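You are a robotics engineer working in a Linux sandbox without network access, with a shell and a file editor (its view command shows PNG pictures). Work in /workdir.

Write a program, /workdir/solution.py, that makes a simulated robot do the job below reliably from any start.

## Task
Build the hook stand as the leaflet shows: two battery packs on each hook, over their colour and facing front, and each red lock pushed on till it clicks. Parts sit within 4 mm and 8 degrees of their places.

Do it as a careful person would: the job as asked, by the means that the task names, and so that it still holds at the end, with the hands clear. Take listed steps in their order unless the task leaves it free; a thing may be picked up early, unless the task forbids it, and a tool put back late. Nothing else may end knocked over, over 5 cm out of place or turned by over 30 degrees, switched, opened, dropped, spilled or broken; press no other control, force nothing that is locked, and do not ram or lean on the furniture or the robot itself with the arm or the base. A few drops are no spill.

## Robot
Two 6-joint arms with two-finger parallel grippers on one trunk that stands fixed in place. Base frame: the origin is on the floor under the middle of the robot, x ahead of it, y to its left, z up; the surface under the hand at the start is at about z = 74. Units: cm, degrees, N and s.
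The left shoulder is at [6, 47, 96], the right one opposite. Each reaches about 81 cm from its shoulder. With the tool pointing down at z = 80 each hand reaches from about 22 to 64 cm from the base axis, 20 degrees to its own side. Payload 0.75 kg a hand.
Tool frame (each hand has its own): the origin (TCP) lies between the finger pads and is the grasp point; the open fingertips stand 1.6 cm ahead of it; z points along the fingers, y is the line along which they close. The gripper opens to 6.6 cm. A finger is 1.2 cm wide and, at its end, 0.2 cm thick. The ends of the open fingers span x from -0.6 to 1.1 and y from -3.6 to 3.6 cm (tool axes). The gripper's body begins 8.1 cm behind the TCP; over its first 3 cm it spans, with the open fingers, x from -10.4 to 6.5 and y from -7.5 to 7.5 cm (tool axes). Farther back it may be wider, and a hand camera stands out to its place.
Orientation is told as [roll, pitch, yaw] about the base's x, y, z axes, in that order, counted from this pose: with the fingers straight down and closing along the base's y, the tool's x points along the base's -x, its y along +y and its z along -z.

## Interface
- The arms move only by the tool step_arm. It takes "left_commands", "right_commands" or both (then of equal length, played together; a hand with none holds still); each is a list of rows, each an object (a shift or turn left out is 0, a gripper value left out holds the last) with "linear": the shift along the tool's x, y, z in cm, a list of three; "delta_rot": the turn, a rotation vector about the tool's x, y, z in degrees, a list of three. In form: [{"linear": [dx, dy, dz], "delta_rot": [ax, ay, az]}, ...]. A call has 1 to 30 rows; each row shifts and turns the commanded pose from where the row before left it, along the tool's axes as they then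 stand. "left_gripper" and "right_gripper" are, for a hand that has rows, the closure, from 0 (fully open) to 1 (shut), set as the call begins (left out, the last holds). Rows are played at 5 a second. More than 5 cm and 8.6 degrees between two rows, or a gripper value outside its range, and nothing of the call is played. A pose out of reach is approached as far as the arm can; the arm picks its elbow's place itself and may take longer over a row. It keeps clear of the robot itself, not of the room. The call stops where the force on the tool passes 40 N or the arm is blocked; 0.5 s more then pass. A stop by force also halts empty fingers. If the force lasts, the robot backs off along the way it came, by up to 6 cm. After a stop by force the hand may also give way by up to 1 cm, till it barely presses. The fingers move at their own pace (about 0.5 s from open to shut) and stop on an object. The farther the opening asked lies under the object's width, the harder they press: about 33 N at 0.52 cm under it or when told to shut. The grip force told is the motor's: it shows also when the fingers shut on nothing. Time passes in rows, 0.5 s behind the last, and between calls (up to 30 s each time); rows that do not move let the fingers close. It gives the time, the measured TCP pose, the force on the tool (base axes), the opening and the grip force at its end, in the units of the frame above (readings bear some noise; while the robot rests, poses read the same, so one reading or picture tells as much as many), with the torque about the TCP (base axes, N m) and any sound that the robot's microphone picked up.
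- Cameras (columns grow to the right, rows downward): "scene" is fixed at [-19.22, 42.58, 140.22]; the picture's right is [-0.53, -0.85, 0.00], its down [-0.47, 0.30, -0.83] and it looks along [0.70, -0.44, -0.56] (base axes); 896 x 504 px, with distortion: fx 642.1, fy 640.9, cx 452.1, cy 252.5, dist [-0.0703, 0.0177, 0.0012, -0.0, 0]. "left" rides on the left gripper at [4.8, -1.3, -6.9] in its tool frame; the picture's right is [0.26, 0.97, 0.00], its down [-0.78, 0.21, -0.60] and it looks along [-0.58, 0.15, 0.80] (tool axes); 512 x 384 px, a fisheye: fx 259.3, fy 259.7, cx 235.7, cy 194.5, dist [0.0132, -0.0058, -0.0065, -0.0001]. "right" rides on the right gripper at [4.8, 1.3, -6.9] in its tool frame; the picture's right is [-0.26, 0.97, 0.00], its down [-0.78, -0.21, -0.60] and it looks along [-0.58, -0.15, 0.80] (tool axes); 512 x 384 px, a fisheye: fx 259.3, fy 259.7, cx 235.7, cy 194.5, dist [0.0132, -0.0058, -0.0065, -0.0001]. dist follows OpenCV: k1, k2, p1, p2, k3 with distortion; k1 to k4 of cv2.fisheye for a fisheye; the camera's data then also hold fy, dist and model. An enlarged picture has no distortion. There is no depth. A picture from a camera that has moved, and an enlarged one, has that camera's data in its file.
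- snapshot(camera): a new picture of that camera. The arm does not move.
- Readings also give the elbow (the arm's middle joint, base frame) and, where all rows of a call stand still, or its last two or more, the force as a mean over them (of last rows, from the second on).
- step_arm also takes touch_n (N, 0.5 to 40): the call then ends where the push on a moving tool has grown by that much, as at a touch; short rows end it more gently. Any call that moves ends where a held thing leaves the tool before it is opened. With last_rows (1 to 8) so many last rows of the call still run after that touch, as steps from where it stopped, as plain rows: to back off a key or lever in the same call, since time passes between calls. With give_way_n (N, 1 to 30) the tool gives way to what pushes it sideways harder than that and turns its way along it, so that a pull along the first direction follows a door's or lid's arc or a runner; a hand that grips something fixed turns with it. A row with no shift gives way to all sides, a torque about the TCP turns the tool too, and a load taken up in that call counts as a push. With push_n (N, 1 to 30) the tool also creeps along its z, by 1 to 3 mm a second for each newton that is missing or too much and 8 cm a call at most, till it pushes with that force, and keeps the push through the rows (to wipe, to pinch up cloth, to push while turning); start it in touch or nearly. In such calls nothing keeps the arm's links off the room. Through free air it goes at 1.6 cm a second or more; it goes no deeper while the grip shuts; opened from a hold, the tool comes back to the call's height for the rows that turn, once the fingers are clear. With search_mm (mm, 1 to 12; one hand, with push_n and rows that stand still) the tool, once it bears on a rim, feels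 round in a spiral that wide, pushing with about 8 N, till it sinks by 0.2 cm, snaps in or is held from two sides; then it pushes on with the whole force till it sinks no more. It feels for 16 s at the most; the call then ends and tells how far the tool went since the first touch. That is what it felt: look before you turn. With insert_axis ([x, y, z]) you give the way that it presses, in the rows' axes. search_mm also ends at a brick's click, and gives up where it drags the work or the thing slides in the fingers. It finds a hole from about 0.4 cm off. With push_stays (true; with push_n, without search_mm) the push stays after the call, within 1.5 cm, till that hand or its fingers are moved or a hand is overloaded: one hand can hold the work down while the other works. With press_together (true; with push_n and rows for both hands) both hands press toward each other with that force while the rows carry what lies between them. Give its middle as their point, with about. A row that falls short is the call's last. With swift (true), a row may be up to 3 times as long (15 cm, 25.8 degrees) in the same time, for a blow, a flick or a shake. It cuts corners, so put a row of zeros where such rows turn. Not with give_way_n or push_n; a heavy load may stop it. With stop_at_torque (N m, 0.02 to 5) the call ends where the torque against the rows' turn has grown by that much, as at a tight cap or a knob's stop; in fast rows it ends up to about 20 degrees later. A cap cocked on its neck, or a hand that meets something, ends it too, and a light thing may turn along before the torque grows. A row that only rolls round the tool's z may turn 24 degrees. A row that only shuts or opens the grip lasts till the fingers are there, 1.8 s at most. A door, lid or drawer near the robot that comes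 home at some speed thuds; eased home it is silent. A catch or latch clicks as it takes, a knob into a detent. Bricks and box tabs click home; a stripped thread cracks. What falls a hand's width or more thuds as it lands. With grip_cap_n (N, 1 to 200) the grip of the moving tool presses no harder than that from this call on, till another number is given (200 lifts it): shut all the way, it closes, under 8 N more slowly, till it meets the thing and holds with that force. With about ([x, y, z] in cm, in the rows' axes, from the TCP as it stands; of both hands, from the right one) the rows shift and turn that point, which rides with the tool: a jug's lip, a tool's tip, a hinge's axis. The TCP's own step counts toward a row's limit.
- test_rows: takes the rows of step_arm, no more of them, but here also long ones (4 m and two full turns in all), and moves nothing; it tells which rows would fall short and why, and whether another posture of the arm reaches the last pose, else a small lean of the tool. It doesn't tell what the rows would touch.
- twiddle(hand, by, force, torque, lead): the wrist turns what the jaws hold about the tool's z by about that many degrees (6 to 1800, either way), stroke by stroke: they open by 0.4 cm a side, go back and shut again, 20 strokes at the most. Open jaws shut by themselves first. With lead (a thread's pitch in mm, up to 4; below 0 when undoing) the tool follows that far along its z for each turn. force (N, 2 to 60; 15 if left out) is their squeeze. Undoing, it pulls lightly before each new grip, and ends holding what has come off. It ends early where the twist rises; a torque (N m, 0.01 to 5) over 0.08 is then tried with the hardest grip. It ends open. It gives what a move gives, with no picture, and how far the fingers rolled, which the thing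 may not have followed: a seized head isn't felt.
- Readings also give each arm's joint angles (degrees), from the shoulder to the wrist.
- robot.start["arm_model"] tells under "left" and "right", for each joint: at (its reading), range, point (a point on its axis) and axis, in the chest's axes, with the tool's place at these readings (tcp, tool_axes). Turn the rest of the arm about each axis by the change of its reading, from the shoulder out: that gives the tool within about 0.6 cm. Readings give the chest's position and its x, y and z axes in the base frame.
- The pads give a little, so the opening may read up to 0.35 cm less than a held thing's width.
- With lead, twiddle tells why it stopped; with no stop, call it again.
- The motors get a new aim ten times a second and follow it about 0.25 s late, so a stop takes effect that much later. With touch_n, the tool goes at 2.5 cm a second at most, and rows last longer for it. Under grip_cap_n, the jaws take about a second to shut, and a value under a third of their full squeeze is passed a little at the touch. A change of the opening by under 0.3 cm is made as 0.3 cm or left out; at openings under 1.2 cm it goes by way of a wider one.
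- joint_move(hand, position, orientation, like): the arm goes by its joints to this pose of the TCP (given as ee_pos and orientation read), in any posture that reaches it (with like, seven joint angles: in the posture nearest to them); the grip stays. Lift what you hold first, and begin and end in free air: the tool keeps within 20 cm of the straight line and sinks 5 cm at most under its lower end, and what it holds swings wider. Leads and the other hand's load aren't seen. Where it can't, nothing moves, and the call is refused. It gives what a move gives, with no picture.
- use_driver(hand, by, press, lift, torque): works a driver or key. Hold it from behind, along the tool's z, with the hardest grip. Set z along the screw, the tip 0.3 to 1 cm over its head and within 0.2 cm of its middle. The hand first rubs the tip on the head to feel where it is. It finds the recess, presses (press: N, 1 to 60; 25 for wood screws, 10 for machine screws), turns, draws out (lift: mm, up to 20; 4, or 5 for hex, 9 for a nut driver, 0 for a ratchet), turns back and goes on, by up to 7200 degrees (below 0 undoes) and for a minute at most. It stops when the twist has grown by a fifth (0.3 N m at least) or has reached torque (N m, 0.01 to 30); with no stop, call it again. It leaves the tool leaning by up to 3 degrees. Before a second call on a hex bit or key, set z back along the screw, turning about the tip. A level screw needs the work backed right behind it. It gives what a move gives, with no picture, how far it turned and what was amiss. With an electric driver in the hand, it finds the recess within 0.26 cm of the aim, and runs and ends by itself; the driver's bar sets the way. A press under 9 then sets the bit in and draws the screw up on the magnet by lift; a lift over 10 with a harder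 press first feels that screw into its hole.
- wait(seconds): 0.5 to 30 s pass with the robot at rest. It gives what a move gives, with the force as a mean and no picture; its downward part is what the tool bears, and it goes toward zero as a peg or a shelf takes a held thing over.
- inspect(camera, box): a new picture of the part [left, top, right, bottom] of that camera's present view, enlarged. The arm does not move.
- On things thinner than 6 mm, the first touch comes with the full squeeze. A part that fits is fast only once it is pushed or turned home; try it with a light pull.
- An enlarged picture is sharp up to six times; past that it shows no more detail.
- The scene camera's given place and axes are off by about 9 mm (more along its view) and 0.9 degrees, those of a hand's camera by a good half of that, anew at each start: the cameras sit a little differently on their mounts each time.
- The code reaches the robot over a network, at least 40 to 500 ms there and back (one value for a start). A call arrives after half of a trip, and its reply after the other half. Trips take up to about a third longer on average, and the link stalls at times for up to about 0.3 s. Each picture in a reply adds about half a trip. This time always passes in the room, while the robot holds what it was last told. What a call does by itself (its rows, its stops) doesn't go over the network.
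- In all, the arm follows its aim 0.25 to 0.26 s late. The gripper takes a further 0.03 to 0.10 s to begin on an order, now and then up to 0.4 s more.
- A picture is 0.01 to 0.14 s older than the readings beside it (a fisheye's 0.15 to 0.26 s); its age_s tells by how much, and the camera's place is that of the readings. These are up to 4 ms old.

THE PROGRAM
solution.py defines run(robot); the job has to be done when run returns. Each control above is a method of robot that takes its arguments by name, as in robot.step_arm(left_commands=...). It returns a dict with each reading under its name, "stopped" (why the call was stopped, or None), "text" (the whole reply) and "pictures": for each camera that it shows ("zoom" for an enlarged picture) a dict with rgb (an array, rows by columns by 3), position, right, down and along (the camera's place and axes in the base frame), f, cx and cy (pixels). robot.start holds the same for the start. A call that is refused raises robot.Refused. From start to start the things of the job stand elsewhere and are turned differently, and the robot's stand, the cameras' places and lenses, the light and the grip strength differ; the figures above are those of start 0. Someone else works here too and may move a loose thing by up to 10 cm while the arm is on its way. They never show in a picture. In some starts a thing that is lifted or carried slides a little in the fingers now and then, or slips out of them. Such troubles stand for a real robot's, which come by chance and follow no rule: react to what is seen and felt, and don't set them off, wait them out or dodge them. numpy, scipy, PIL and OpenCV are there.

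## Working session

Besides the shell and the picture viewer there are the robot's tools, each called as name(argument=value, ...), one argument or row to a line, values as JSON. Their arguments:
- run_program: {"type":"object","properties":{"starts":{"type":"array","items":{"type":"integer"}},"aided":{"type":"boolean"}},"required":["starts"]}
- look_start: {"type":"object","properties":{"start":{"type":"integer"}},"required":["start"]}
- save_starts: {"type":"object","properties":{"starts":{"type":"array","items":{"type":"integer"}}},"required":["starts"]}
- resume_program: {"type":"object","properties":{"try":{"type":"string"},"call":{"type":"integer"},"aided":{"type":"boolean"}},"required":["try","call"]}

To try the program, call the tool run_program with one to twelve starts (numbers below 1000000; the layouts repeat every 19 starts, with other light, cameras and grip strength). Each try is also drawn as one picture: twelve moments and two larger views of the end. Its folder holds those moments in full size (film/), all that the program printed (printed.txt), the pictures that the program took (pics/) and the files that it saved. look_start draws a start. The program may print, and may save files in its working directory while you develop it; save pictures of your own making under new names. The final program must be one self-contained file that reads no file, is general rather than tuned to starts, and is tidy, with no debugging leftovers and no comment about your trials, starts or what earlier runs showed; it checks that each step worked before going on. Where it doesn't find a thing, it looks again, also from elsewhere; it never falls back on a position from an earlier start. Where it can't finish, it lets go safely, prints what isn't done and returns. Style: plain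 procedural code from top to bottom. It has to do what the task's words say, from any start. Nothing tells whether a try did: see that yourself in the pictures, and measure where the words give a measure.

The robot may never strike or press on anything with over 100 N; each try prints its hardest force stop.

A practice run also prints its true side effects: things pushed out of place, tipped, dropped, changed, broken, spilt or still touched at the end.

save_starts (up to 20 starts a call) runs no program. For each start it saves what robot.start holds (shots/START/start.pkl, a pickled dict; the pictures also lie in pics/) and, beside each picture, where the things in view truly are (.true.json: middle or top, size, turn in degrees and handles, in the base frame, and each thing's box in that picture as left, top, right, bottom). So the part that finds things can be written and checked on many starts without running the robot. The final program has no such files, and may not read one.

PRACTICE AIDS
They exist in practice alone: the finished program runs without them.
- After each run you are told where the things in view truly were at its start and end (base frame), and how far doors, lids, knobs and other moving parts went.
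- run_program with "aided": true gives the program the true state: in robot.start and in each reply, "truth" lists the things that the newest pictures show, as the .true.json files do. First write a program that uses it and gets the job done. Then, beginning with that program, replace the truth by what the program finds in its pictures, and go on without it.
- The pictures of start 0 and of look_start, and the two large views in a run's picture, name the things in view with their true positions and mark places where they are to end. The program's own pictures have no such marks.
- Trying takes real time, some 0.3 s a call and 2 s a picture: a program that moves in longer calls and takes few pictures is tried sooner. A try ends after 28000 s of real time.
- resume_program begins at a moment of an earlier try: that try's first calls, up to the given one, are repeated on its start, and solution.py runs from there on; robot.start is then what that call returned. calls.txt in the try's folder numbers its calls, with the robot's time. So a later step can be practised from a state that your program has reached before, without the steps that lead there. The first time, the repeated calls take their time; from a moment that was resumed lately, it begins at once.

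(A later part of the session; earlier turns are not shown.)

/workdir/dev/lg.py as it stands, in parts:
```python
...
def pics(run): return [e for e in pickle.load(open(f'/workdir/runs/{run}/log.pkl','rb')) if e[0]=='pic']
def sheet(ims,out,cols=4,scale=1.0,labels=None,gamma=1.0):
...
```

```bash
cd /workdir; ls; ls dev runs; wc -l dev/*.py
```

```text
dev
mont.py
pics
runs
shots
solution.py
start0
dev:
arm1.py
ba0.py
ba1.py
ba2.py
ba3.py
cal0.py
geo0.py
kin0.py
lg.py
model0.py
x0.py
x1.py

runs:
002_start11
003_start11
004_start17
005_start0
005_start11
005_start15
005_start7
006_start14
006_start17
006_start2
   35 dev/arm1.py
   28 dev/ba0.py
   58 dev/ba1.py
   32 dev/ba2.py
   18 dev/ba3.py
   37 dev/cal0.py
   81 dev/geo0.py
   20 dev/kin0.py
   14 dev/lg.py
   57 dev/model0.py
   13 dev/x0.py
   44 dev/x1.py
  437 total
```

```bash
cd /workdir; cat dev/x0.py dev/kin0.py dev/x1.py dev/lg.py
```

```text
import numpy as np, time, pickle, os
from scipy.spatial.transform import Rotation as Rot
np.set_printoptions(precision=2, suppress=True, linewidth=200)
R0=np.diag([-1.,1,-1])
def ori(rpy): return Rot.from_euler('xyz',rpy,degrees=True).as_matrix()@R0
def rows(p0,Ra,p1,Rb,step=3.0,ang=6.0,nmin=1):
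    rv=Rot.from_matrix(Ra.T@Rb).as_rotvec(degrees=True)
    n=int(max(nmin,np.ceil(np.linalg.norm(p1-p0)/step),np.ceil(np.linalg.norm(rv)/ang)))
    out=[];R=Ra
    for i in range(n):
        out.append({"linear":list(map(float,R.T@(p1-p0)/n)),"delta_rot":list(map(float,rv/n))})
        R=R@Rot.from_rotvec(rv/n,degrees=True).as_matrix()
    return out
SIDE={'left':1,'right':-1}
def rz(a): c,s=np.cos(a),np.sin(a); return np.array([[c,-s,0],[s,c,0],[0,0,1.]])
def ry(a): c,s=np.cos(a),np.sin(a); return np.array([[c,0,s],[0,1.,0],[-s,0,c]])
def rx(a): c,s=np.cos(a),np.sin(a); return np.array([[1.,0,0],[0,c,-s],[0,s,c]])
L1,L2,L3,BEND=30.58,30.0,19.98,np.radians(11.25)
def fk(h,q):
    s=SIDE[h]; q=np.radians(q)
    A=rz(-s*q[0]); e=np.array([6,47*s,96.])+A@ry(q[1]+BEND)@[0,0,L1]
    B=A@ry(q[1]+q[2]); w=e+B@[0,0,L2]
    R=B@rz(-s*q[3])@ry(q[4])@rz(-s*q[5])
    return w+R[:,2]*L3,R
def ik(h,p,R,flip=False):
    s=SIDE[h]; w=p-R[:,2]*L3-[6,47*s,96.]
    d=np.linalg.norm(w)
    if d>L1+L2-0.01: return None
    a=np.arctan2(w[1],w[0]); el=np.arccos((d*d-L1*L1-L2*L2)/(2*L1*L2))
    up=np.arctan2(np.hypot(w[0],w[1]),w[2])-np.arctan2(L2*np.sin(el),L1+L2*np.cos(el))
    M=(rz(a)@ry(up+el)).T@R
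    b=np.arccos(np.clip(M[2,2],-1,1)); f=-1 if flip else 1
    return np.degrees([-s*a,up-BEND,el+BEND,-s*np.arctan2(f*M[1,2],f*M[0,2]),f*b,-s*np.arctan2(f*M[2,1],-f*M[2,0])])
def cam_mount(h):
    s=SIDE[h]
    return np.array([4.77,-1.28*s,-6.9]), Rot.from_matrix(np.array([[0.257*s,0.9665,0],[-0.7748,0.206*s,-0.5977],[-0.5776,0.1535*s,0.8017]]).T).as_matrix()
class Rig:
    def __init__(s,robot):
        s.r=robot; st=robot.start; s.last=st; s.log=[]
        s.q={h:np.delete(st[h+'_joint angles'],2) for h in SIDE}
        s.cmd={h:(np.array(st[h+'_ee_pos']),ori(st[h+'_orientation'])) for h in SIDE}
    def goq(s,h,q,**kw):
        q=np.array(q,float); q0=s.q[h]
        n=int(np.ceil(max(np.abs(q-q0).sum()/7,1))); P=[fk(h,q0+(q-q0)*(i+1)/n) for i in range(n)]
        rr=[]; a=s.cmd[h]
        for b in P: rr+=rows(*a,*b,step=4.5,ang=8); a=b
        rr+=[{}]*4
        for i in range(0,len(rr),30): r=s.r.step_arm(**{h+'_commands':rr[i:i+30]},**kw)
        s.cmd[h]=a; s.q[h]=q; s.last=r
        s.log.append(('move',h,q,{k:v for k,v in r.items() if k not in('text','truth')}))
    def line(s,h,p,R,**kw):
        p=np.array(p,float); r=s.r.step_arm(**{h+'_commands':rows(*s.cmd[h],p,R)+[{}]*4},**kw)
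        s.cmd[h]=(p,R); s.last=r
        q=ik(h,p,R,s.q[h][4]<0)
        if q is not None: s.q[h]=q
        s.log.append(('move',h,q,{k:v for k,v in r.items() if k not in('text','truth')}))
        return r
    def shot(s,cam,target,half,tag=''):
        if cam=='scene': c=s.r.start['pictures']['scene']; p=c['position']; C=np.array([c['right'],c['down'],c['along']]).T
        else:
            m,M=cam_mount(cam); R=ori(s.last[cam+'_orientation']); p=s.last[cam+'_ee_pos']+R@m; C=R@M; c=s.r.start['pictures'][cam]
        v=C.T@(np.array(target)-p)
        if cam=='scene':
            u=v[:2]/v[2]; r2=u@u; u=u*(1+c['dist'][0]*r2+c['dist'][1]*r2*r2)
        else: u=v[:2]/np.linalg.norm(v[:2])*np.arccos(v[2]/np.linalg.norm(v))
        u=u*c['f']+[c['cx'],c['cy']]; w=max(half/np.linalg.norm(v)*c['f'],36)
        H,W=c['rgb'].shape[:2]
        box=[int(max(0,u[0]-w)),int(max(0,u[1]-w)),int(min(W,u[0]+w)),int(min(H,u[1]+w))]
        if box[2]-box[0]<10 or box[3]-box[1]<10: print('out of view',tag); return
        s.box(cam,box,tag)
    def box(s,cam,box,tag=''):
        r=s.r.inspect(camera=cam,box=box); s.log.append(('pic',cam,tag,r['pictures']['zoom'],{k:v for k,v in s.last.items() if k not in('text','truth','pictures')},box,r.get('truth')))
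    def save(s): pickle.dump(s.log,open('log.pkl','wb'))
def tool(yaw,tilt,roll=0):
    return rz(np.radians(yaw))@ry(np.radians(-tilt))@R0@rz(np.radians(roll))
def aim(h,target,dist,R,off=(0,0,0)):
    m,M=cam_mount(h); return np.array(target)-R@M[:,2]*dist-R@m+np.array(off)
import pickle, numpy as np, cv2
from PIL import Image
def pics(run): return [e for e in pickle.load(open(f'/workdir/runs/{run}/log.pkl','rb')) if e[0]=='pic']
def sheet(ims,out,cols=4,scale=1.0,labels=None,gamma=1.0):
    o=[]
    for k,im in enumerate(ims):
        im=np.ascontiguousarray((255*(im/255.)**gamma).astype(np.uint8))
        if scale!=1: im=cv2.resize(im,None,fx=scale,fy=scale,interpolation=cv2.INTER_AREA if scale<1 else cv2.INTER_CUBIC)
        if labels is not None: cv2.putText(im,str(labels[k]),(4,16),0,0.55,(255,255,0),1)
        o.append(im)
    h=max(i.shape[0] for i in o);w=max(i.shape[1] for i in o)
    W=np.zeros((h*((len(o)+cols-1)//cols),w*min(cols,len(o)),3),np.uint8)
    for k,i in enumerate(o): W[k//cols*h:k//cols*h+i.shape[0],k%cols*w:k%cols*w+i.shape[1]]=i
    Image.fromarray(W).save(out)
```

```bash
cd /workdir; cat dev/geo0.py dev/model0.py dev/ba0.py
```

```text
import numpy as np, cv2, itertools
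from scipy.spatial import ConvexHull
from scipy.spatial.transform import Rotation
def pose(at=(0,0,0),turn=(0,0,0)):
    T=np.eye(4); T[:3,:3]=Rotation.from_rotvec(turn,degrees=True).as_matrix(); T[:3,3]=at; return T
def apply(T,X): return X@T[:3,:3].T+T[:3,3]
inv=np.linalg.inv
def box(x,y,z): return np.array(list(itertools.product(x,y,z)),float)
def capped(x,y,z,cx,cy,cz):
    return np.vstack([box(x,y,(z[0],z[1]-cz)),box((x[0]+cx,x[1]-cx),(y[0]+cy,y[1]-cy),z[1:])])
def lathe(rings,n=24):
    a=np.arange(n)*2*np.pi/n
    return np.vstack([np.c_[np.full(n,x),r*np.cos(a),r*np.sin(a)] for x,r in rings])
def prism(x,yz): return np.array([(a,b,c) for a in x for b,c in yz],float)
def pm(v,c=0): return (c-v,c+v)
COL=dict(board=(.62,.60,.52),table=(.62,.50,.33),wood=(.55,.40,.22),dark=(.2,.21,.23),black=(.1,.1,.1),white=(.72,.74,.75),steel=(.45,.47,.52),
 red=(.65,.12,.12),teal=(.15,.42,.47),orange=(.75,.35,.12),purple=(.35,.18,.52),green=(.28,.52,.16),clear=(.4,.4,.4))
MAT=list(COL)
def shape(solids):
    E=[];PL=[];V=[];off=0
    for k,(m,P) in enumerate(solids):
        h=ConvexHull(P); pl,f=np.unique(h.equations.round(6),axis=0,return_inverse=True); f=f.ravel()
        for s,tri in enumerate(h.simplices):
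            for c,nb in enumerate(h.neighbors[s]):
                if f[s]<f[nb] and pl[f[s],:3]@pl[f[nb],:3]<0.99999:
                    i,j=np.delete(tri,c); E.append((i+off,j+off,k,MAT.index(m),*pl[f[s],:3],*pl[f[nb],:3]))
        PL.append((pl,P.mean(0),np.linalg.norm(P-P.mean(0),axis=1).max(),MAT.index(m))); V.append(P); off+=len(P)
    E=np.array(E)
    return dict(V=np.vstack(V),ij=E[:,:2].astype(int),solid=E[:,2].astype(int),mat=E[:,3].astype(int),n1=E[:,4:7],n2=E[:,7:],solids=PL)
def cast(bodies,eye,D):
    """first hit of rays eye+t*D"""
    best=np.full(len(D),np.inf); mat=np.full(len(D),-1); n=np.linalg.norm(D,axis=1)
    for S,T in bodies:
        e=(eye-T[:3,3])@T[:3,:3]; d=D@T[:3,:3]
        for pl,c,r,m in S['solids']:
            w=c-e; al=d@w/n
            I=np.nonzero((w@w-al*al<r*r)&(al>-r))[0]
            if not len(I): continue
            a=d[I]@pl[:,:3].T; b=-(pl[:,:3]@e+pl[:,3]); a[np.abs(a)<1e-12]=1e-12
            t=b/a; tin=np.where(a<0,t,-np.inf).max(1); to=np.where(a>0,t,np.inf).min(1)
            ok=(tin<to)&(tin>0)&(tin<best[I]); best[I[ok]]=tin[ok]; mat[I[ok]]=m
    return best,mat
def outline(S,T,cam,pic,bodies,spacing=10,crease=False):
    M=inv(cam)@T; V=apply(M,S['V']); A,B=V[S['ij'][:,0]],V[S['ij'][:,1]]
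    n1,n2=S['n1']@M[:3,:3].T,S['n2']@M[:3,:3].T; f1,f2=(n1*A).sum(1),(n2*A).sum(1)
    ok=(f1*f2<0)&~np.isin(S['mat'],[MAT.index('clear'),MAT.index('table')])
    if crease: ok|=(f1<0)&(f2<0)&((n1*n2).sum(1)<0.8)
    H,W=pic['rgb'].shape[:2]; f,cx,cy=pic['f'],pic['cx'],pic['cy']; t0=np.zeros(len(A));t1=np.ones(len(A))
    for n in ((f,0,cx-4),(-f,0,W-5-cx),(0,f,cy-4),(0,-f,H-5-cy)):
        a,b=A@n,B@n; t=a/np.where(a==b,1e-9,a-b); ok&=(a>0)|(b>0)
        t0=np.where(a<0,np.maximum(t0,t),t0); t1=np.where(b<0,np.minimum(t1,t),t1)
    e=np.nonzero(ok&(t1>t0))[0]; t0,t1=t0[e],t1[e]; D=(B-A)[e]; a=A[e]+t0[:,None]*D; b=A[e]+t1[:,None]*D
    L=f*np.linalg.norm(a[:,:2]/a[:,2:]-b[:,:2]/b[:,2:],axis=1); end=np.floor(np.cumsum(L)/spacing+.5).astype(int); cnt=np.diff(end,prepend=0)
    k=np.repeat(np.arange(len(e)),cnt); u=(np.arange(len(k))-(end-cnt)[k]+.5)/cnt[k]
    u=u*a[k,2]/(u*a[k,2]+(1-u)*b[k,2]); t=t0[k]+u*(t1-t0)[k]; e=e[k]; X=A[e]+t[:,None]*(B-A)[e]
    N=np.cross(A[e],B[e]); N/=np.linalg.norm(N,axis=1)[:,None]; N*=np.sign((N*(n1+n2)[e]).sum(1))[:,None]
    g=np.maximum(1.5*X[:,2]/f,0.04)[:,None]
    hit,m=cast(bodies,cam[:3,3],np.vstack([X,X+g*N])@cam[:3,:3].T); n=len(X); r=np.linalg.norm(X,axis=1)
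    sil=(f1*f2<0)[e]
    keep=((hit[:n]-1)*r>-0.03)&(~sil|(((hit[n:]-1)*r>-0.3)&(m[n:]!=S['mat'][e])))
    return dict(X=X[keep],N=N[keep],e=e[keep],t=t[keep],mat=S['mat'][e][keep],back=m[n:][keep],sil=sil[keep])
def feat(rgb):
    L=np.log(rgb+np.float32(0.04)); return np.stack([L[...,0]-L[...,1],L[...,2]-L[...,1],L.mean(-1)*0.35],-1)
FE=feat(np.array(list(COL.values())))
def steps(pic,o,reach,K=5):
    if 'F' not in pic: pic['F']=cv2.GaussianBlur(pic['rgb'].astype(np.float32)/255,(0,0),0.8)
    u=o['X'][:,:2]/o['X'][:,2:]*pic['f']+[pic['cx'],pic['cy']]; n=o['N'][:,:2]/np.linalg.norm(o['N'][:,:2],axis=1)[:,None]
    d=np.arange(-reach-3,reach+4); pr=0
    for s in (-3,-1,1,3):
        p=(u[:,None]+d[None,:,None]*n[:,None]+s*(n[:,::-1]*[1,-1])[:,None]).astype(np.float32)
        pr=pr+cv2.remap(pic['F'],p[...,0],p[...,1],cv2.INTER_LINEAR,borderMode=cv2.BORDER_REPLICATE)/4
    ins,out=(pr[:,:-4]+pr[:,1:-3])/2,(pr[:,3:-1]+pr[:,4:])/2
    G=feat(ins)-feat(out); gg=np.linalg.norm(G,axis=2); g=np.linalg.norm((ins-out)@np.array([[1,0,.2],[-1,-1,.2],[0,1,.2]],np.float32),axis=2)
    ex=FE[o['mat']]-FE[np.where(o['back']<0,0,o['back'])]; ex/=np.linalg.norm(ex,axis=1)[:,None]+1e-9
    cos=(G*ex[:,None]).sum(2)/(gg+1e-9); cos[~o['sil']]=1
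    c=g[:,1:-1]; pk=(c>g[:,:-2])&(c>=g[:,2:]); sub=0.5*(g[:,:-2]-g[:,2:])/np.minimum(g[:,:-2]+g[:,2:]-2*c,-1e-9)
    c=gg[:,1:-1]; w=pk*c*c/(c*c+0.06**2)*np.clip(0.4+0.8*cos[:,1:-1],0.1,1)
    I=np.argsort(-w,1)[:,:K]
    return u,n,np.take_along_axis(d[3:-3]+sub*pk,I,1),np.take_along_axis(w,I,1)
def campose(p):
    T=np.eye(4); T[:3,:3]=Rotation.from_matrix(np.array([p['right'],p['down'],p['along']]).T).as_matrix(); T[:3,3]=p['position']; return T
from geo0 import *
D=dict(bx0=-24.45,bx1=9.5,by=43,px0=-12.45,px1=4.5,py=17.0,pz=0.6,lx=-10.7,lw=3.0,lh=1.4,ls=7.4,
 ox=1.0,oy0=14.6,oy1=16.8,oz=16.7,osl=0.57,owy=16.2,oc=0.25,owz=16.4,
 rx=3.5,rw=0.5,ry0=-20,ry1=-42,rz=5.5,
 barl=16.1,barh=3.1,barw=0.5,nd=0.6,nw=1.3,bc=0.25,
 hw=1.2,hf0=-0.85,hf1=-0.55,hb0=0.55,hb1=0.85,ht=0.3,hfz=-2.4,hbz=-1.5,pgz=-1.4,pgr=0.2,tip=-8.9,cone=0.3,tr=0.08,
 cw=2.8,ch=4.75,ct=0.125,hz0=2.85,hz1=4.1,hy=1.3,
 kr=0.9,kl=1.0,kc=0.12,kc2=0.12)
def kit(d):
    S=[('table',box((-29.3,50),(-100,60),(-4,-0.8))),('board',box((d['bx0'],d['bx1']),pm(d['by']),(-0.8,0)))]
    return S+fixtures(d)
def stand(d):
    S=[('dark',box((d['px0'],d['px1']),pm(d['py']),(0,d['pz'])))]
    for k,c in enumerate(('teal','orange','purple','green')): S.append((c,box(pm(d['lh'],d['lx']),pm(d['lw'],(1.5-k)*d['ls']),(0.3,d['pz']+0.01))))
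    for s in (1,-1):
        y=(d['oy0'],d['oy1']); c=d['oc']; m=np.array([1,s,1])
        S.append(('dark',box(pm(d['ox']),y,(0.3,d['oz']-2.9))*m))
        for t in (1,-1): S.append(('dark',capped((d['osl'],d['ox']),y,(12,d['oz']),c*.7,c*.7,c)*m*[t,1,1]))
        S.append(('dark',capped(pm(d['osl']+.1),(d['owy'],d['oy1']),(12,d['owz']),0,c*.7,c)*m))
    return S
def fixtures(d):
    S=[]
    S.append(('wood',box(pm(d['rw'],d['rx']),(d['ry1'],d['ry0']),(0,d['rz']))))
    for x,y in ((-18.5,22.3),(-18.5,39.5),(-7.5,22.3),(-7.5,30.9),(-7.5,39.5),(3.5,22.3),(3.5,30.9),(3.5,39.5)):
        for s in (1,-1): S.append(('clear',box(pm(.25,x+s*1.2),pm(1.9,y),(0,2))))
    for k in range(4):
        for s in (1,-1): S.append(('clear',box(pm(.8,-13.5),pm(.2,-22.2-5.8*k+s*1.15),(0,.5))))
    for y in (12,-12):
        for s in (1,-1): S.append(('clear',box(pm(.25,-20+s*.85),pm(1,y),(0,1))))
    return S
def bar(d):
    x=pm(d['barw']); z=d['barh']-d['nd']; S=[('white',box(x,pm(d['barl']),(0,z)))]
    Y=[-d['barl']]+[v for k in range(4) for v in pm(d['nw'],(k-1.5)*d['ls'])]+[d['barl']]
    for k in range(5): S.append(('white',capped(x,Y[2*k:2*k+2],(z-.3,d['barh']),d['bc'],d['bc'],d['bc'])))
    return S
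def hook(d):
    y=pm(d['hw'])
    return [('steel',box((d['hf0'],d['hf1']),y,(d['hfz'],0.1))),('steel',box((d['hb0'],d['hb1']),y,(d['hbz'],0.1))),('steel',box((d['hf0'],d['hb1']),y,(0,d['ht']))),
      ('steel',lathe([(d['tip'],d['tr']),(d['tip']+d['cone'],d['pgr']),(-0.7,d['pgr'])],12)+[0,0,d['pgz']])]
def pack(d,c):
    x=pm(d['ct']); w,h,a,b,y=d['cw'],d['ch'],d['hz0'],d['hz1'],d['hy']
    return [(c,box(x,pm(w),(-h,a))),(c,box(x,pm(w),(b,h)))]+[(c,prism(x,[(s*y,a),(0,b),(s*w,b),(s*w,a)])) for s in (1,-1)]+[('clear',box(pm(.85),pm(2.35),(-4.3,1.3)))]
def lock(d):
    l,r=d['kl'],d['kr']
    return [('red',lathe([(-l,r-d['kc']),(-l+d['kc'],r),(l-d['kc2'],r),(l,r-d['kc2'])]))]
PACKS=[((-18.5,22.3),'purple'),((-18.5,39.5),'orange'),((-7.5,22.3),'teal'),((-7.5,30.9),'purple'),((-7.5,39.5),'green'),((3.5,22.3),'green'),((3.5,30.9),'orange'),((3.5,39.5),'teal')]
def builders():
    B={'kit':(kit,pose()),'stand':(stand,pose((-0.5,0,0))),'bar':(bar,pose((-20,0,0)))}
    for k in range(4):
        B[f'hook{k}']=(hook,pose((3.5,-22.2-5.8*k,5.53),(0,-2,0))); B[f'lock{k}']=(lock,pose((-13.5,-22.2-5.8*k,0.9)))
    for k,((x,y),c) in enumerate(PACKS): B[f'pack{k}']=(lambda d,c=c:pack(d,c),pose((x,y,4.75)))
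    return B
def fingers(width):
    S=[]
    for s in (1,-1):
        S.append(('black',np.vstack([box((-.8,.8),(-.15,.4),(1.8,)),box((-2.4,2.6),(-.2,2.8),(-4,)),box((-2.4,2.6),(-.2,3),(-8.1,))])*[1,s,1]+[0,s*width/2,0]))
    return S+[('black',box((-3,3),pm(7.5),(-11,-8.1)))]
import sys; sys.path.insert(0,'/workdir/dev')
from model0 import *
from lg import *
from x0 import ori
def register(pics,cam,bodies,occl,sig,reach,seed=0,P=400):
    """camera pose from edges; sig = prior sd (rot deg about the camera, shift cm)"""
    rng=np.random.default_rng(seed); J=[];Dk=[];Wk=[]
    for pic in pics:
        for S,T in bodies:
            o=outline(S,T,cam,pic,bodies+occl,12)
            if not len(o['X']): continue
            u,n,d,w=steps(pic,o,reach); X=o['X']; g=o['N']*(pic['f']/X[:,2]/np.linalg.norm(o['N'][:,:2],axis=1))[:,None]
            J.append(-np.c_[np.cross(X,g)*np.pi/180,g]*sig);Dk.append(d);Wk.append(w)
    J,Dk,Wk=map(np.vstack,(J,Dk,Wk))
    x=rng.normal(size=(P,6))*0.8; x[0]=0
    for s in np.geomspace(max(reach/5,2),1.5,14):
        r=Dk[None]-(x@J.T)[...,None]; l=Wk*np.exp(-.5*(r/s)**2); tot=l.sum(2)+0.15
        sc=np.log(tot).sum(1)-(x*x).sum(1)*3; I=np.argsort(-sc)[:max(len(x)//2,6)]; x,l,tot,r=x[I],l[I],tot[I],r[I]
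        w=l.sum(2)/tot/s**2/6; b=(l*r).sum(2)/tot/s**2/6
        x=x+np.linalg.solve(np.einsum('pn,ni,nj->pij',w,J,J,optimize=True)+np.eye(6),(b@J-x)[...,None])[...,0]*1.3
    x=x[0]*sig
    return cam@pose(x[3:],x[:3]),(l[0].sum(1)/tot[0]).mean()
def draw(pic,cam,bodies,occl,crease=False,z=1,gamma=.7):
    im=np.ascontiguousarray((255*(pic['rgb']/255.)**gamma).astype(np.uint8)); im=cv2.resize(im,None,fx=z,fy=z,interpolation=cv2.INTER_CUBIC)
    for S,T in bodies:
        o=outline(S,T,cam,pic,bodies+occl,5/z,crease); u=(o['X'][:,:2]/o['X'][:,2:]*pic['f']+[pic['cx']+.5,pic['cy']+.5])*z-.5
        for p,s in zip(np.round(u).astype(int),o['sil']): cv2.circle(im,tuple(map(int,p)),1,(255,0,255) if s else (0,255,255),-1)
    return im
```

```bash
cd /workdir; cat dev/ba2.py dev/arm1.py; cat solution.py | tail -60
```

```text
import sys; sys.path.insert(0,'/workdir/dev')
from ba1 import *
from cal0 import scene_cal
d=dict(D); groups=[];worlds={};lens={}; F=shape(fingers(6.6))
def reg(pic,cam,bodies,rel):
    for sig,reach in (([2.]*3+[.7]*3,40),([.7]*3+[.3]*3,15),([.3]*3+[.15]*3,8)):
        cam,q=register([pic],cam,bodies,[(F,cam@rel)],np.array(sig),reach,P=200)
    return cam,q
for s in (0,7,15,17,2,14):
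    L=pickle.load(open(f'runs/00{5 if s in (0,7,15) else 6}_start{s}/log.pkl','rb')); X0,Y0=L[0][1:3]; K=pose((X0+20,Y0,74.8))
    W={n:K@T for n,(f,T) in B.items()}
    if s==7: W['bar']=pose((33.3,-.2,74.8),(0,0,-4)); W['pack6']=W['pack6']@pose((0,1.6,0))
    worlds[s]=W; bodies=list(world(d,W).values())
    if s in (0,7,15):
        P=[e[3] for e in L if e[0]=='pic' and e[1]=='scene']
        c,p,C,o=scene_cal(s); cam=np.eye(4); cam[:3,:3]=Rotation.from_matrix(C).as_matrix(); cam[:3,3]=p
        cam,q=register(P[:1],cam,bodies,[],np.array([.3]*3+[.5]*3),8)
        groups.append(dict(cam=cam,pics=P,world=s,lens=f'scene{s}',kind='scene')); lens[f'scene{s}']=np.zeros(3)
    n=0
    for li,e in enumerate(L):
        if e[0]!='pic' or e[1]=='scene' or s in (0,7,15): continue
        h=e[1]; lens[f'{h}{s}']=np.zeros(3); n+=1
        if e[2]!='wide':
            if groups[-1].get('li')==li-1: groups[-1]['pics'].append(e[3]); groups[-1]['li']=li
            continue
        cam=campose(e[3]); rel=inv(cam)@tool_of(e[4],h); skip=()
        cam,q=reg(e[3],cam,[b for k,b in zip(W,bodies) if k not in skip],rel)
        if q>0.62: groups.append(dict(cam=cam,pics=[e[3]],world=s,lens=f'{h}{s}',rel=rel,skip=skip,kind=h,li=li,read=campose(e[3]),r=e[4]))
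        else: print('bad',s,li,round(q,2),end='; ')
        e[3].pop('F',None)
nominal={w:dict(W) for w,W in worlds.items()}
pickle.dump((d,groups,worlds,nominal,lens),open('/tmp/ba_all.pkl','wb'))
import sys; sys.path.insert(0,'/workdir/dev')
from ba1 import *
from scipy.optimize import least_squares
exec(open('dev/x0.py').read()); exec(open('dev/kin0.py').read())
d,groups,worlds,nominal,lens=pickle.load(open('/tmp/ba_all2.pkl','rb'))
def T_(h,q): p,R=fk(h,q); T=np.eye(4); T[:3,:3]=R; T[:3,3]=p; return T
def grav(h,q):
    def U(q):
        s=SIDE[h]; a=np.radians(q); p,R=fk(h,q); w=p-R[:,2]*L3; e=96+L1*np.cos(a[1]+BEND)
        return 0.8*(96+e)/2+0.7*(e+w[2])/2+0.9*(w+R[:,2]*8.5-R[:,0]*0.7)[2]
    return -np.array([(U(q+np.eye(6)[j]*.01)-U(q))/np.radians(.01) for j in range(6)])*0.0981
def err(A,Bm): M=inv(A)@Bm; return np.r_[Rotation.from_matrix(M[:3,:3]).as_rotvec(degrees=True),M[:3,3]]
data={}
for s in (17,2,14):
    L=pickle.load(open(f'runs/006_start{s}/log.pkl','rb'))
    for h in SIDE:
        G=[g for g in groups if g['world']==s and g['kind']==h and g['q']>0.78 and len(g['pics'])==1]
        rowsx=[]
        for g in G:
            r=g['r']; q=ik(h,np.array(r[h+'_ee_pos']),ori(r[h+'_orientation']))
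            mv=[e for e in L[:g['li']] if e[0]=='move' and e[1]==h]; prev=np.delete(mv[-2][3][h+'_joint angles'],2) if len(mv)>1 else q
            rowsx.append(dict(q=q,cam=g['cam'],mount=inv(T_(h,q))@g['read'],g=grav(h,q),dq=q-prev,cmd=mv[-1][2]))
        data[s,h]=rowsx
pickle.dump(data,open('/tmp/armdata.pkl','wb'))
for (s,h),R in data.items():
    for name,n in (('offs',12),('+sag',16),('+lash',22)):
        def res(x):
            x=np.r_[x,np.zeros(22-len(x))]; o=[]
            for r in R:
                dq=x[:6]+np.r_[0,x[12:16],0]*r['g']+x[16:22]*np.tanh(np.r_[r['dq'][0],r['g'][1:5]*20,r['dq'][5]]/.5)
                o.append(err(T_(h,r['q']+dq)@r['mount']@pose(x[9:12],x[6:9]),r['cam'])/[.1,.1,.1,.05,.05,.05])
            return np.r_[np.ravel(o),x[:6]/3,x[6:9]/.5,x[9:12]/.3,x[12:]/2]
        o=least_squares(res,np.zeros(n),loss='soft_l1'); e=o.fun[:6*len(R)].reshape(-1,6)*[.1,.1,.1,.05,.05,.05]
        print(s,h,len(R),name,'rms',e.std(0))
    x=o.x; print('    off',x[:6],'mount',x[6:12],'\n    sag',x[12:16],'lash',x[16:])
def aim(h,target,dist,R,off=(0,0,0)):
    m,M=cam_mount(h); return np.array(target)-R@M[:,2]*dist-R@m+np.array(off)
PLAN=[
 ('right',[40,-28,92],(0,0,0),[('wide',),('hooks',[50,-31,79],12)]),
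 ('right',[43,-28,84],(0,0,0),[('wide',),('hookfront',[53,-28,79.5],3),('hooktip',[45.5,-28,78.8],1.5),('hookfront',[53,-28,79.5],3)]),
 ('right',[36,-28,80],(0,10,0),[('wide',),('lock',[37.3,-28,75.7],3),('hooktip',[45.5,-28,78.8],2.5)]),
 ('right',[40,-40,88],(30,0,0),[]),
 ('right',[50,-48,88],(70,0,0),[]),
 ('right',[53,-49,80],(80,15,0),[('wide',),('hookside',[54,-39.6,79.5],3),('hookside2',[50,-39.6,79.5],6)]),
 ('right',[45,-46,80],(80,15,0),[('wide',),('tipside',[45.5,-39.6,78.7],2)]),
 ('right',[38,-46,79],(80,10,0),[('wide',),('lockside',[37.3,-39.6,75.7],2)]),
 ('right',[45,-45,92],(70,0,0),[]),
 ('right',[47,-34,85],(0,-25,0),[('wide',),('lockhole',[38,-33.8,75.7],2)]),
 ('right',[50,-34,92],(0,0,0),[]),
 ('right',[54,-32,87],(20,0,150),[('wide',),('hookback',[54,-33.8,80],3),('lockhole',[38,-33.8,75.7],2)]),
 ('right',[50,-25,98],(20,10,0),[]),
 ('right',[51,-16,96],(20,20,0),[('wide',),('post',[50.3,-15.7,90.5],2.5)]),
 ('right',[50,-18,96],(60,10,0),[('wide',),('post',[50.3,-15.7,90.5],2.5)]),
 ('right',[48,-12,97],(20,25,0),[('wide',),('post',[50.3,-15.7,90.5],2.5)]),
 ('right',[59,-12,97],(25,48,0),[('wide',),('above',[69,-8,78],6)]),
 ('right',[45,-14,98],(0,0,0),[('wide',)]),
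 ('right',[27,-12,84],(0,0,0),[('wide',),('barnotch',[30.8,-10,77],3),('barend',[30.8,-15,76.5],3)]),
 ('right',[30,-24,83],(70,0,0),[('wide',),('barend',[30.8,-16,76.5],3)]),
 ('right',[30,-30,100],(0,0,0),[]),
 ('left',[25,22,90],(0,10,0),[('wide',),('pack',[32.3,22.3,80],6),('hole',[32.3,22.3,82.5],3)]),
 ('left',[33,31,90],(-80,0,0),[('wide',),('packside',[32.3,22.3,80],6)]),
 ('left',[30,31,100],(0,0,0),[]),
]
def run(robot):
    g=Rig(robot)
    L=[t['centre'] for t in robot.start['truth'] if t['name']=='stop lock']
    X0=L[0][0]-6.5; Y0=round((max(l[1] for l in L)+22.2)/5)*5
    g.log.append(('info',X0,Y0,robot.start['truth']))
    if Y0==0 and X0<31:
      for h,p,(a,b,c),shots in PLAN:
        R=tool(a,b,c); q=ik(h,np.array(p,float),R)
        if q is None: continue
        g.line(h,p,R) if len(rows(*g.cmd[h],np.array(p),R))<=26 else g.goq(h,q)
        for s in shots:
            if s[0]=='wide': g.box(h,[40,0,440,384],'wide')
            else: g.shot(h,s[1],s[2],s[0])
    rng=np.random.default_rng(int(X0*10+Y0+100))
    park=lambda h:[-10,-25,120,0,80,0]
    for h in ('left','right'): g.goq(h,park(h))
    for h in ('left','right'):
        s=SIDE[h]; n=0
        while n<16:
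            p=np.array([X0+rng.uniform(-10,10),Y0+s*rng.uniform(-8,30),rng.uniform(90,102)])
            if p[0]>X0+3: p[2]=max(p[2],98)
            R=tool(-s*rng.uniform(-15,70),rng.uniform(-10,55),0); yaw=np.degrees(np.arctan2(-R[1,0],-R[0,0]))
            R=R@rz(np.radians(yaw+rng.uniform(-70,70)))
            q=ik(h,p,R)
            if q is None or q[2]<25 or abs(q[3])>70 or q[4]<15 or q[4]>110: continue
            n+=1
            g.goq(h,q); g.box(h,[20,0,450,384],'wide')
            if n%4==0:
                for k in range(3):
                    q=q+rng.normal(size=6)*1.3; g.goq(h,q); g.box(h,[20,0,450,384],'wide')
        g.goq(h,park(h))
    g.save()
```

View /workdir/start0/pics/000_scene.png

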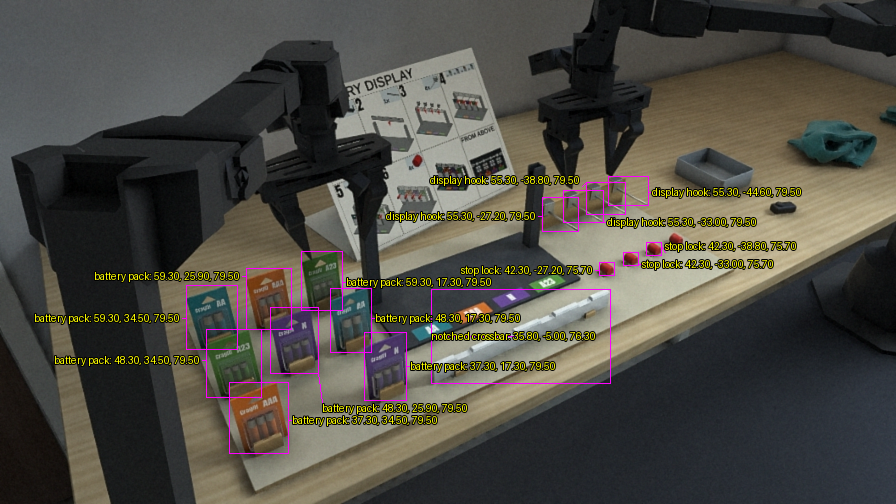

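```bash
cd /workdir/dev; python -c "
from lg import *
P=pics('006_start17')
for i,e in enumerate(P): print(i,e[1],e[2],end=' | ')
print()
P5=pics('005_start0')
for i,e in enumerate(P5): print(i,e[1],e[2],e[5],end=' | ')
sheet([P[28][3]['rgb']],'/tmp/a.png',1,1.6)
"
```

```text
0 right wide | 1 right hooks | 2 right wide | 3 right hookfront | 4 right hooktip | 5 right hookfront | 6 right wide | 7 right lock | 8 right hooktip | 9 right wide | 10 right hookside | 11 right hookside2 | 12 right wide | 13 right tipside | 14 right wide | 15 right lockside | 16 right wide | 17 right lockhole | 18 right wide | 19 right hookback | 20 right lockhole | 21 right wide | 22 right post | 23 right wide | 24 right post | 25 right wide | 26 right post | 27 right wide | 28 right above | 29 right wide | 30 right wide | 31 right barnotch | 32 right barend | 33 right wide | 34 right barend | 35 left wide | 36 left pack | 37 left hole | 38 left wide | 39 left packside | 40 left wide | 41 left wide | 42 left wide | 43 left wide | 44 left wide | 45 left wide | 46 left wide | 47 left wide | 48 left wide | 49 left wide | 50 left wide | 51 left wide | 52 left wide | 53 left wide | 54 left wide | 55 left wide | 56 left wide | 57 left wide | 58 left wide | 59 left wide | 60 left wide | 61 left wide | 62 left wide | 63 left wide | 64 left wide | 65 left wide | 66 left wide | 67 left wide | 68 right wide | 69 right wide | 70 right wide | 71 right wide | 72 right wide | 73 right wide | 74 right wide | 75 right wide | 76 right wide | 77 right wide | 78 right wide | 79 right wide | 80 right wide | 81 right wide | 82 right wide | 83 right wide | 84 right wide | 85 right wide | 86 right wide | 87 right wide | 88 right wide | 89 right wide | 90 right wide | 91 right wide | 92 right wide | 93 right wide | 94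 right wide | 95 right wide | 
0 scene scene [193, 16, 717, 504] | 1 scene scene [309, 211, 425, 327] | 2 scene scene [481, 162, 582, 263] | 3 scene scene [401, 282, 490, 371] | 4 scene scene [486, 251, 569, 335] | 5 scene scene [327, 194, 399, 266] | 6 scene scene [498, 141, 570, 213] | 7 scene scene [533, 178, 605, 250] | 8 scene scene [576, 163, 648, 235] | 9 scene scene [599, 213, 685, 300] | 10 scene scene [434, 306, 530, 403] | 11 scene scene [523, 272, 613, 361] | 12 scene scene [298, 296, 411, 409] | 13 scene scene [199, 333, 315, 449] | 14 scene scene [213, 254, 328, 369] | 15 left wide [0, 0, 470, 384] | 16 left wide [0, 0, 470, 384] | 17 left wide [0, 0, 470, 384] | 18 left wide [0, 0, 470, 384] | 19 left wide [0, 0, 470, 384] | 20 left wide [0, 0, 470, 384] | 21 left wide [0, 0, 470, 384] | 22 left wide [0, 0, 470, 384] | 23 left wide [0, 0, 470, 384] | 24 left wide [0, 0, 470, 384] | 25 left wide [0, 0, 470, 384] | 26 left wide [0, 0, 470, 384] | 27 left wide [0, 0, 470, 384] | 28 left wide [0, 0, 470, 384] | 29 left wide [0, 0, 470, 384] | 30 left wide [0, 0, 470, 384] | 31 left wide [0, 0, 470, 384] | 32 left wide [0, 0, 470, 384] | 33 left wide [0, 0, 470, 384] | 34 left wide [0, 0, 470, 384] | 35 left wide [0, 0, 470, 384] | 36 left wide [0, 0, 470, 384] | 37 left wide [0, 0, 470, 384] | 38 left wide [0, 0, 470, 384] | 39 left wide [0, 0, 470, 384] | 40 left wide [0, 0, 470, 384] | 41 left wide [0, 0, 470, 384] | 42 left wide [0, 0, 470, 384] | 43 left finger [60, 120, 420, 384] | 44 left finger [60, 120, 420, 384] | 45 left finger [60, 120, 420, 384] | 46 left finger [60, 120, 420, 384] | 47 right wide [0, 0, 470, 384] | 48 right wide [0, 0, 470, 384] | 49 right wide [0, 0, 470, 384] | 50 right wide [0, 0, 470, 384] | 51 right wide [0, 0, 470, 384] | 52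 right wide [0, 0, 470, 384] | 53 right wide [0, 0, 470, 384] | 54 right wide [0, 0, 470, 384] | 55 right wide [0, 0, 470, 384] | 56 right wide [0, 0, 470, 384] | 57 right wide [0, 0, 470, 384] | 58 right wide [0, 0, 470, 384] | 59 right wide [0, 0, 470, 384] | 60 right wide [0, 0, 470, 384] | 61 right wide [0, 0, 470, 384] | 62 right wide [0, 0, 470, 384] | 63 right wide [0, 0, 470, 384] | 64 right wide [0, 0, 470, 384] | 65 right wide [0, 0, 470, 384] | 66 right wide [0, 0, 470, 384] | 67 right wide [0, 0, 470, 384] | 68 right wide [0, 0, 470, 384] | 69 right wide [0, 0, 470, 384] | 70 right wide [0, 0, 470, 384] | 71 right wide [0, 0, 470, 384] | 72 right wide [0, 0, 470, 384] | 73 right wide [0, 0, 470, 384] | 74 right wide [0, 0, 470, 384] | 75 right finger [60, 120, 420, 384] | 76 right finger [60, 120, 420, 384] | 77 right finger [60, 120, 420, 384] | 78 right finger [60, 120, 420, 384] | 
```

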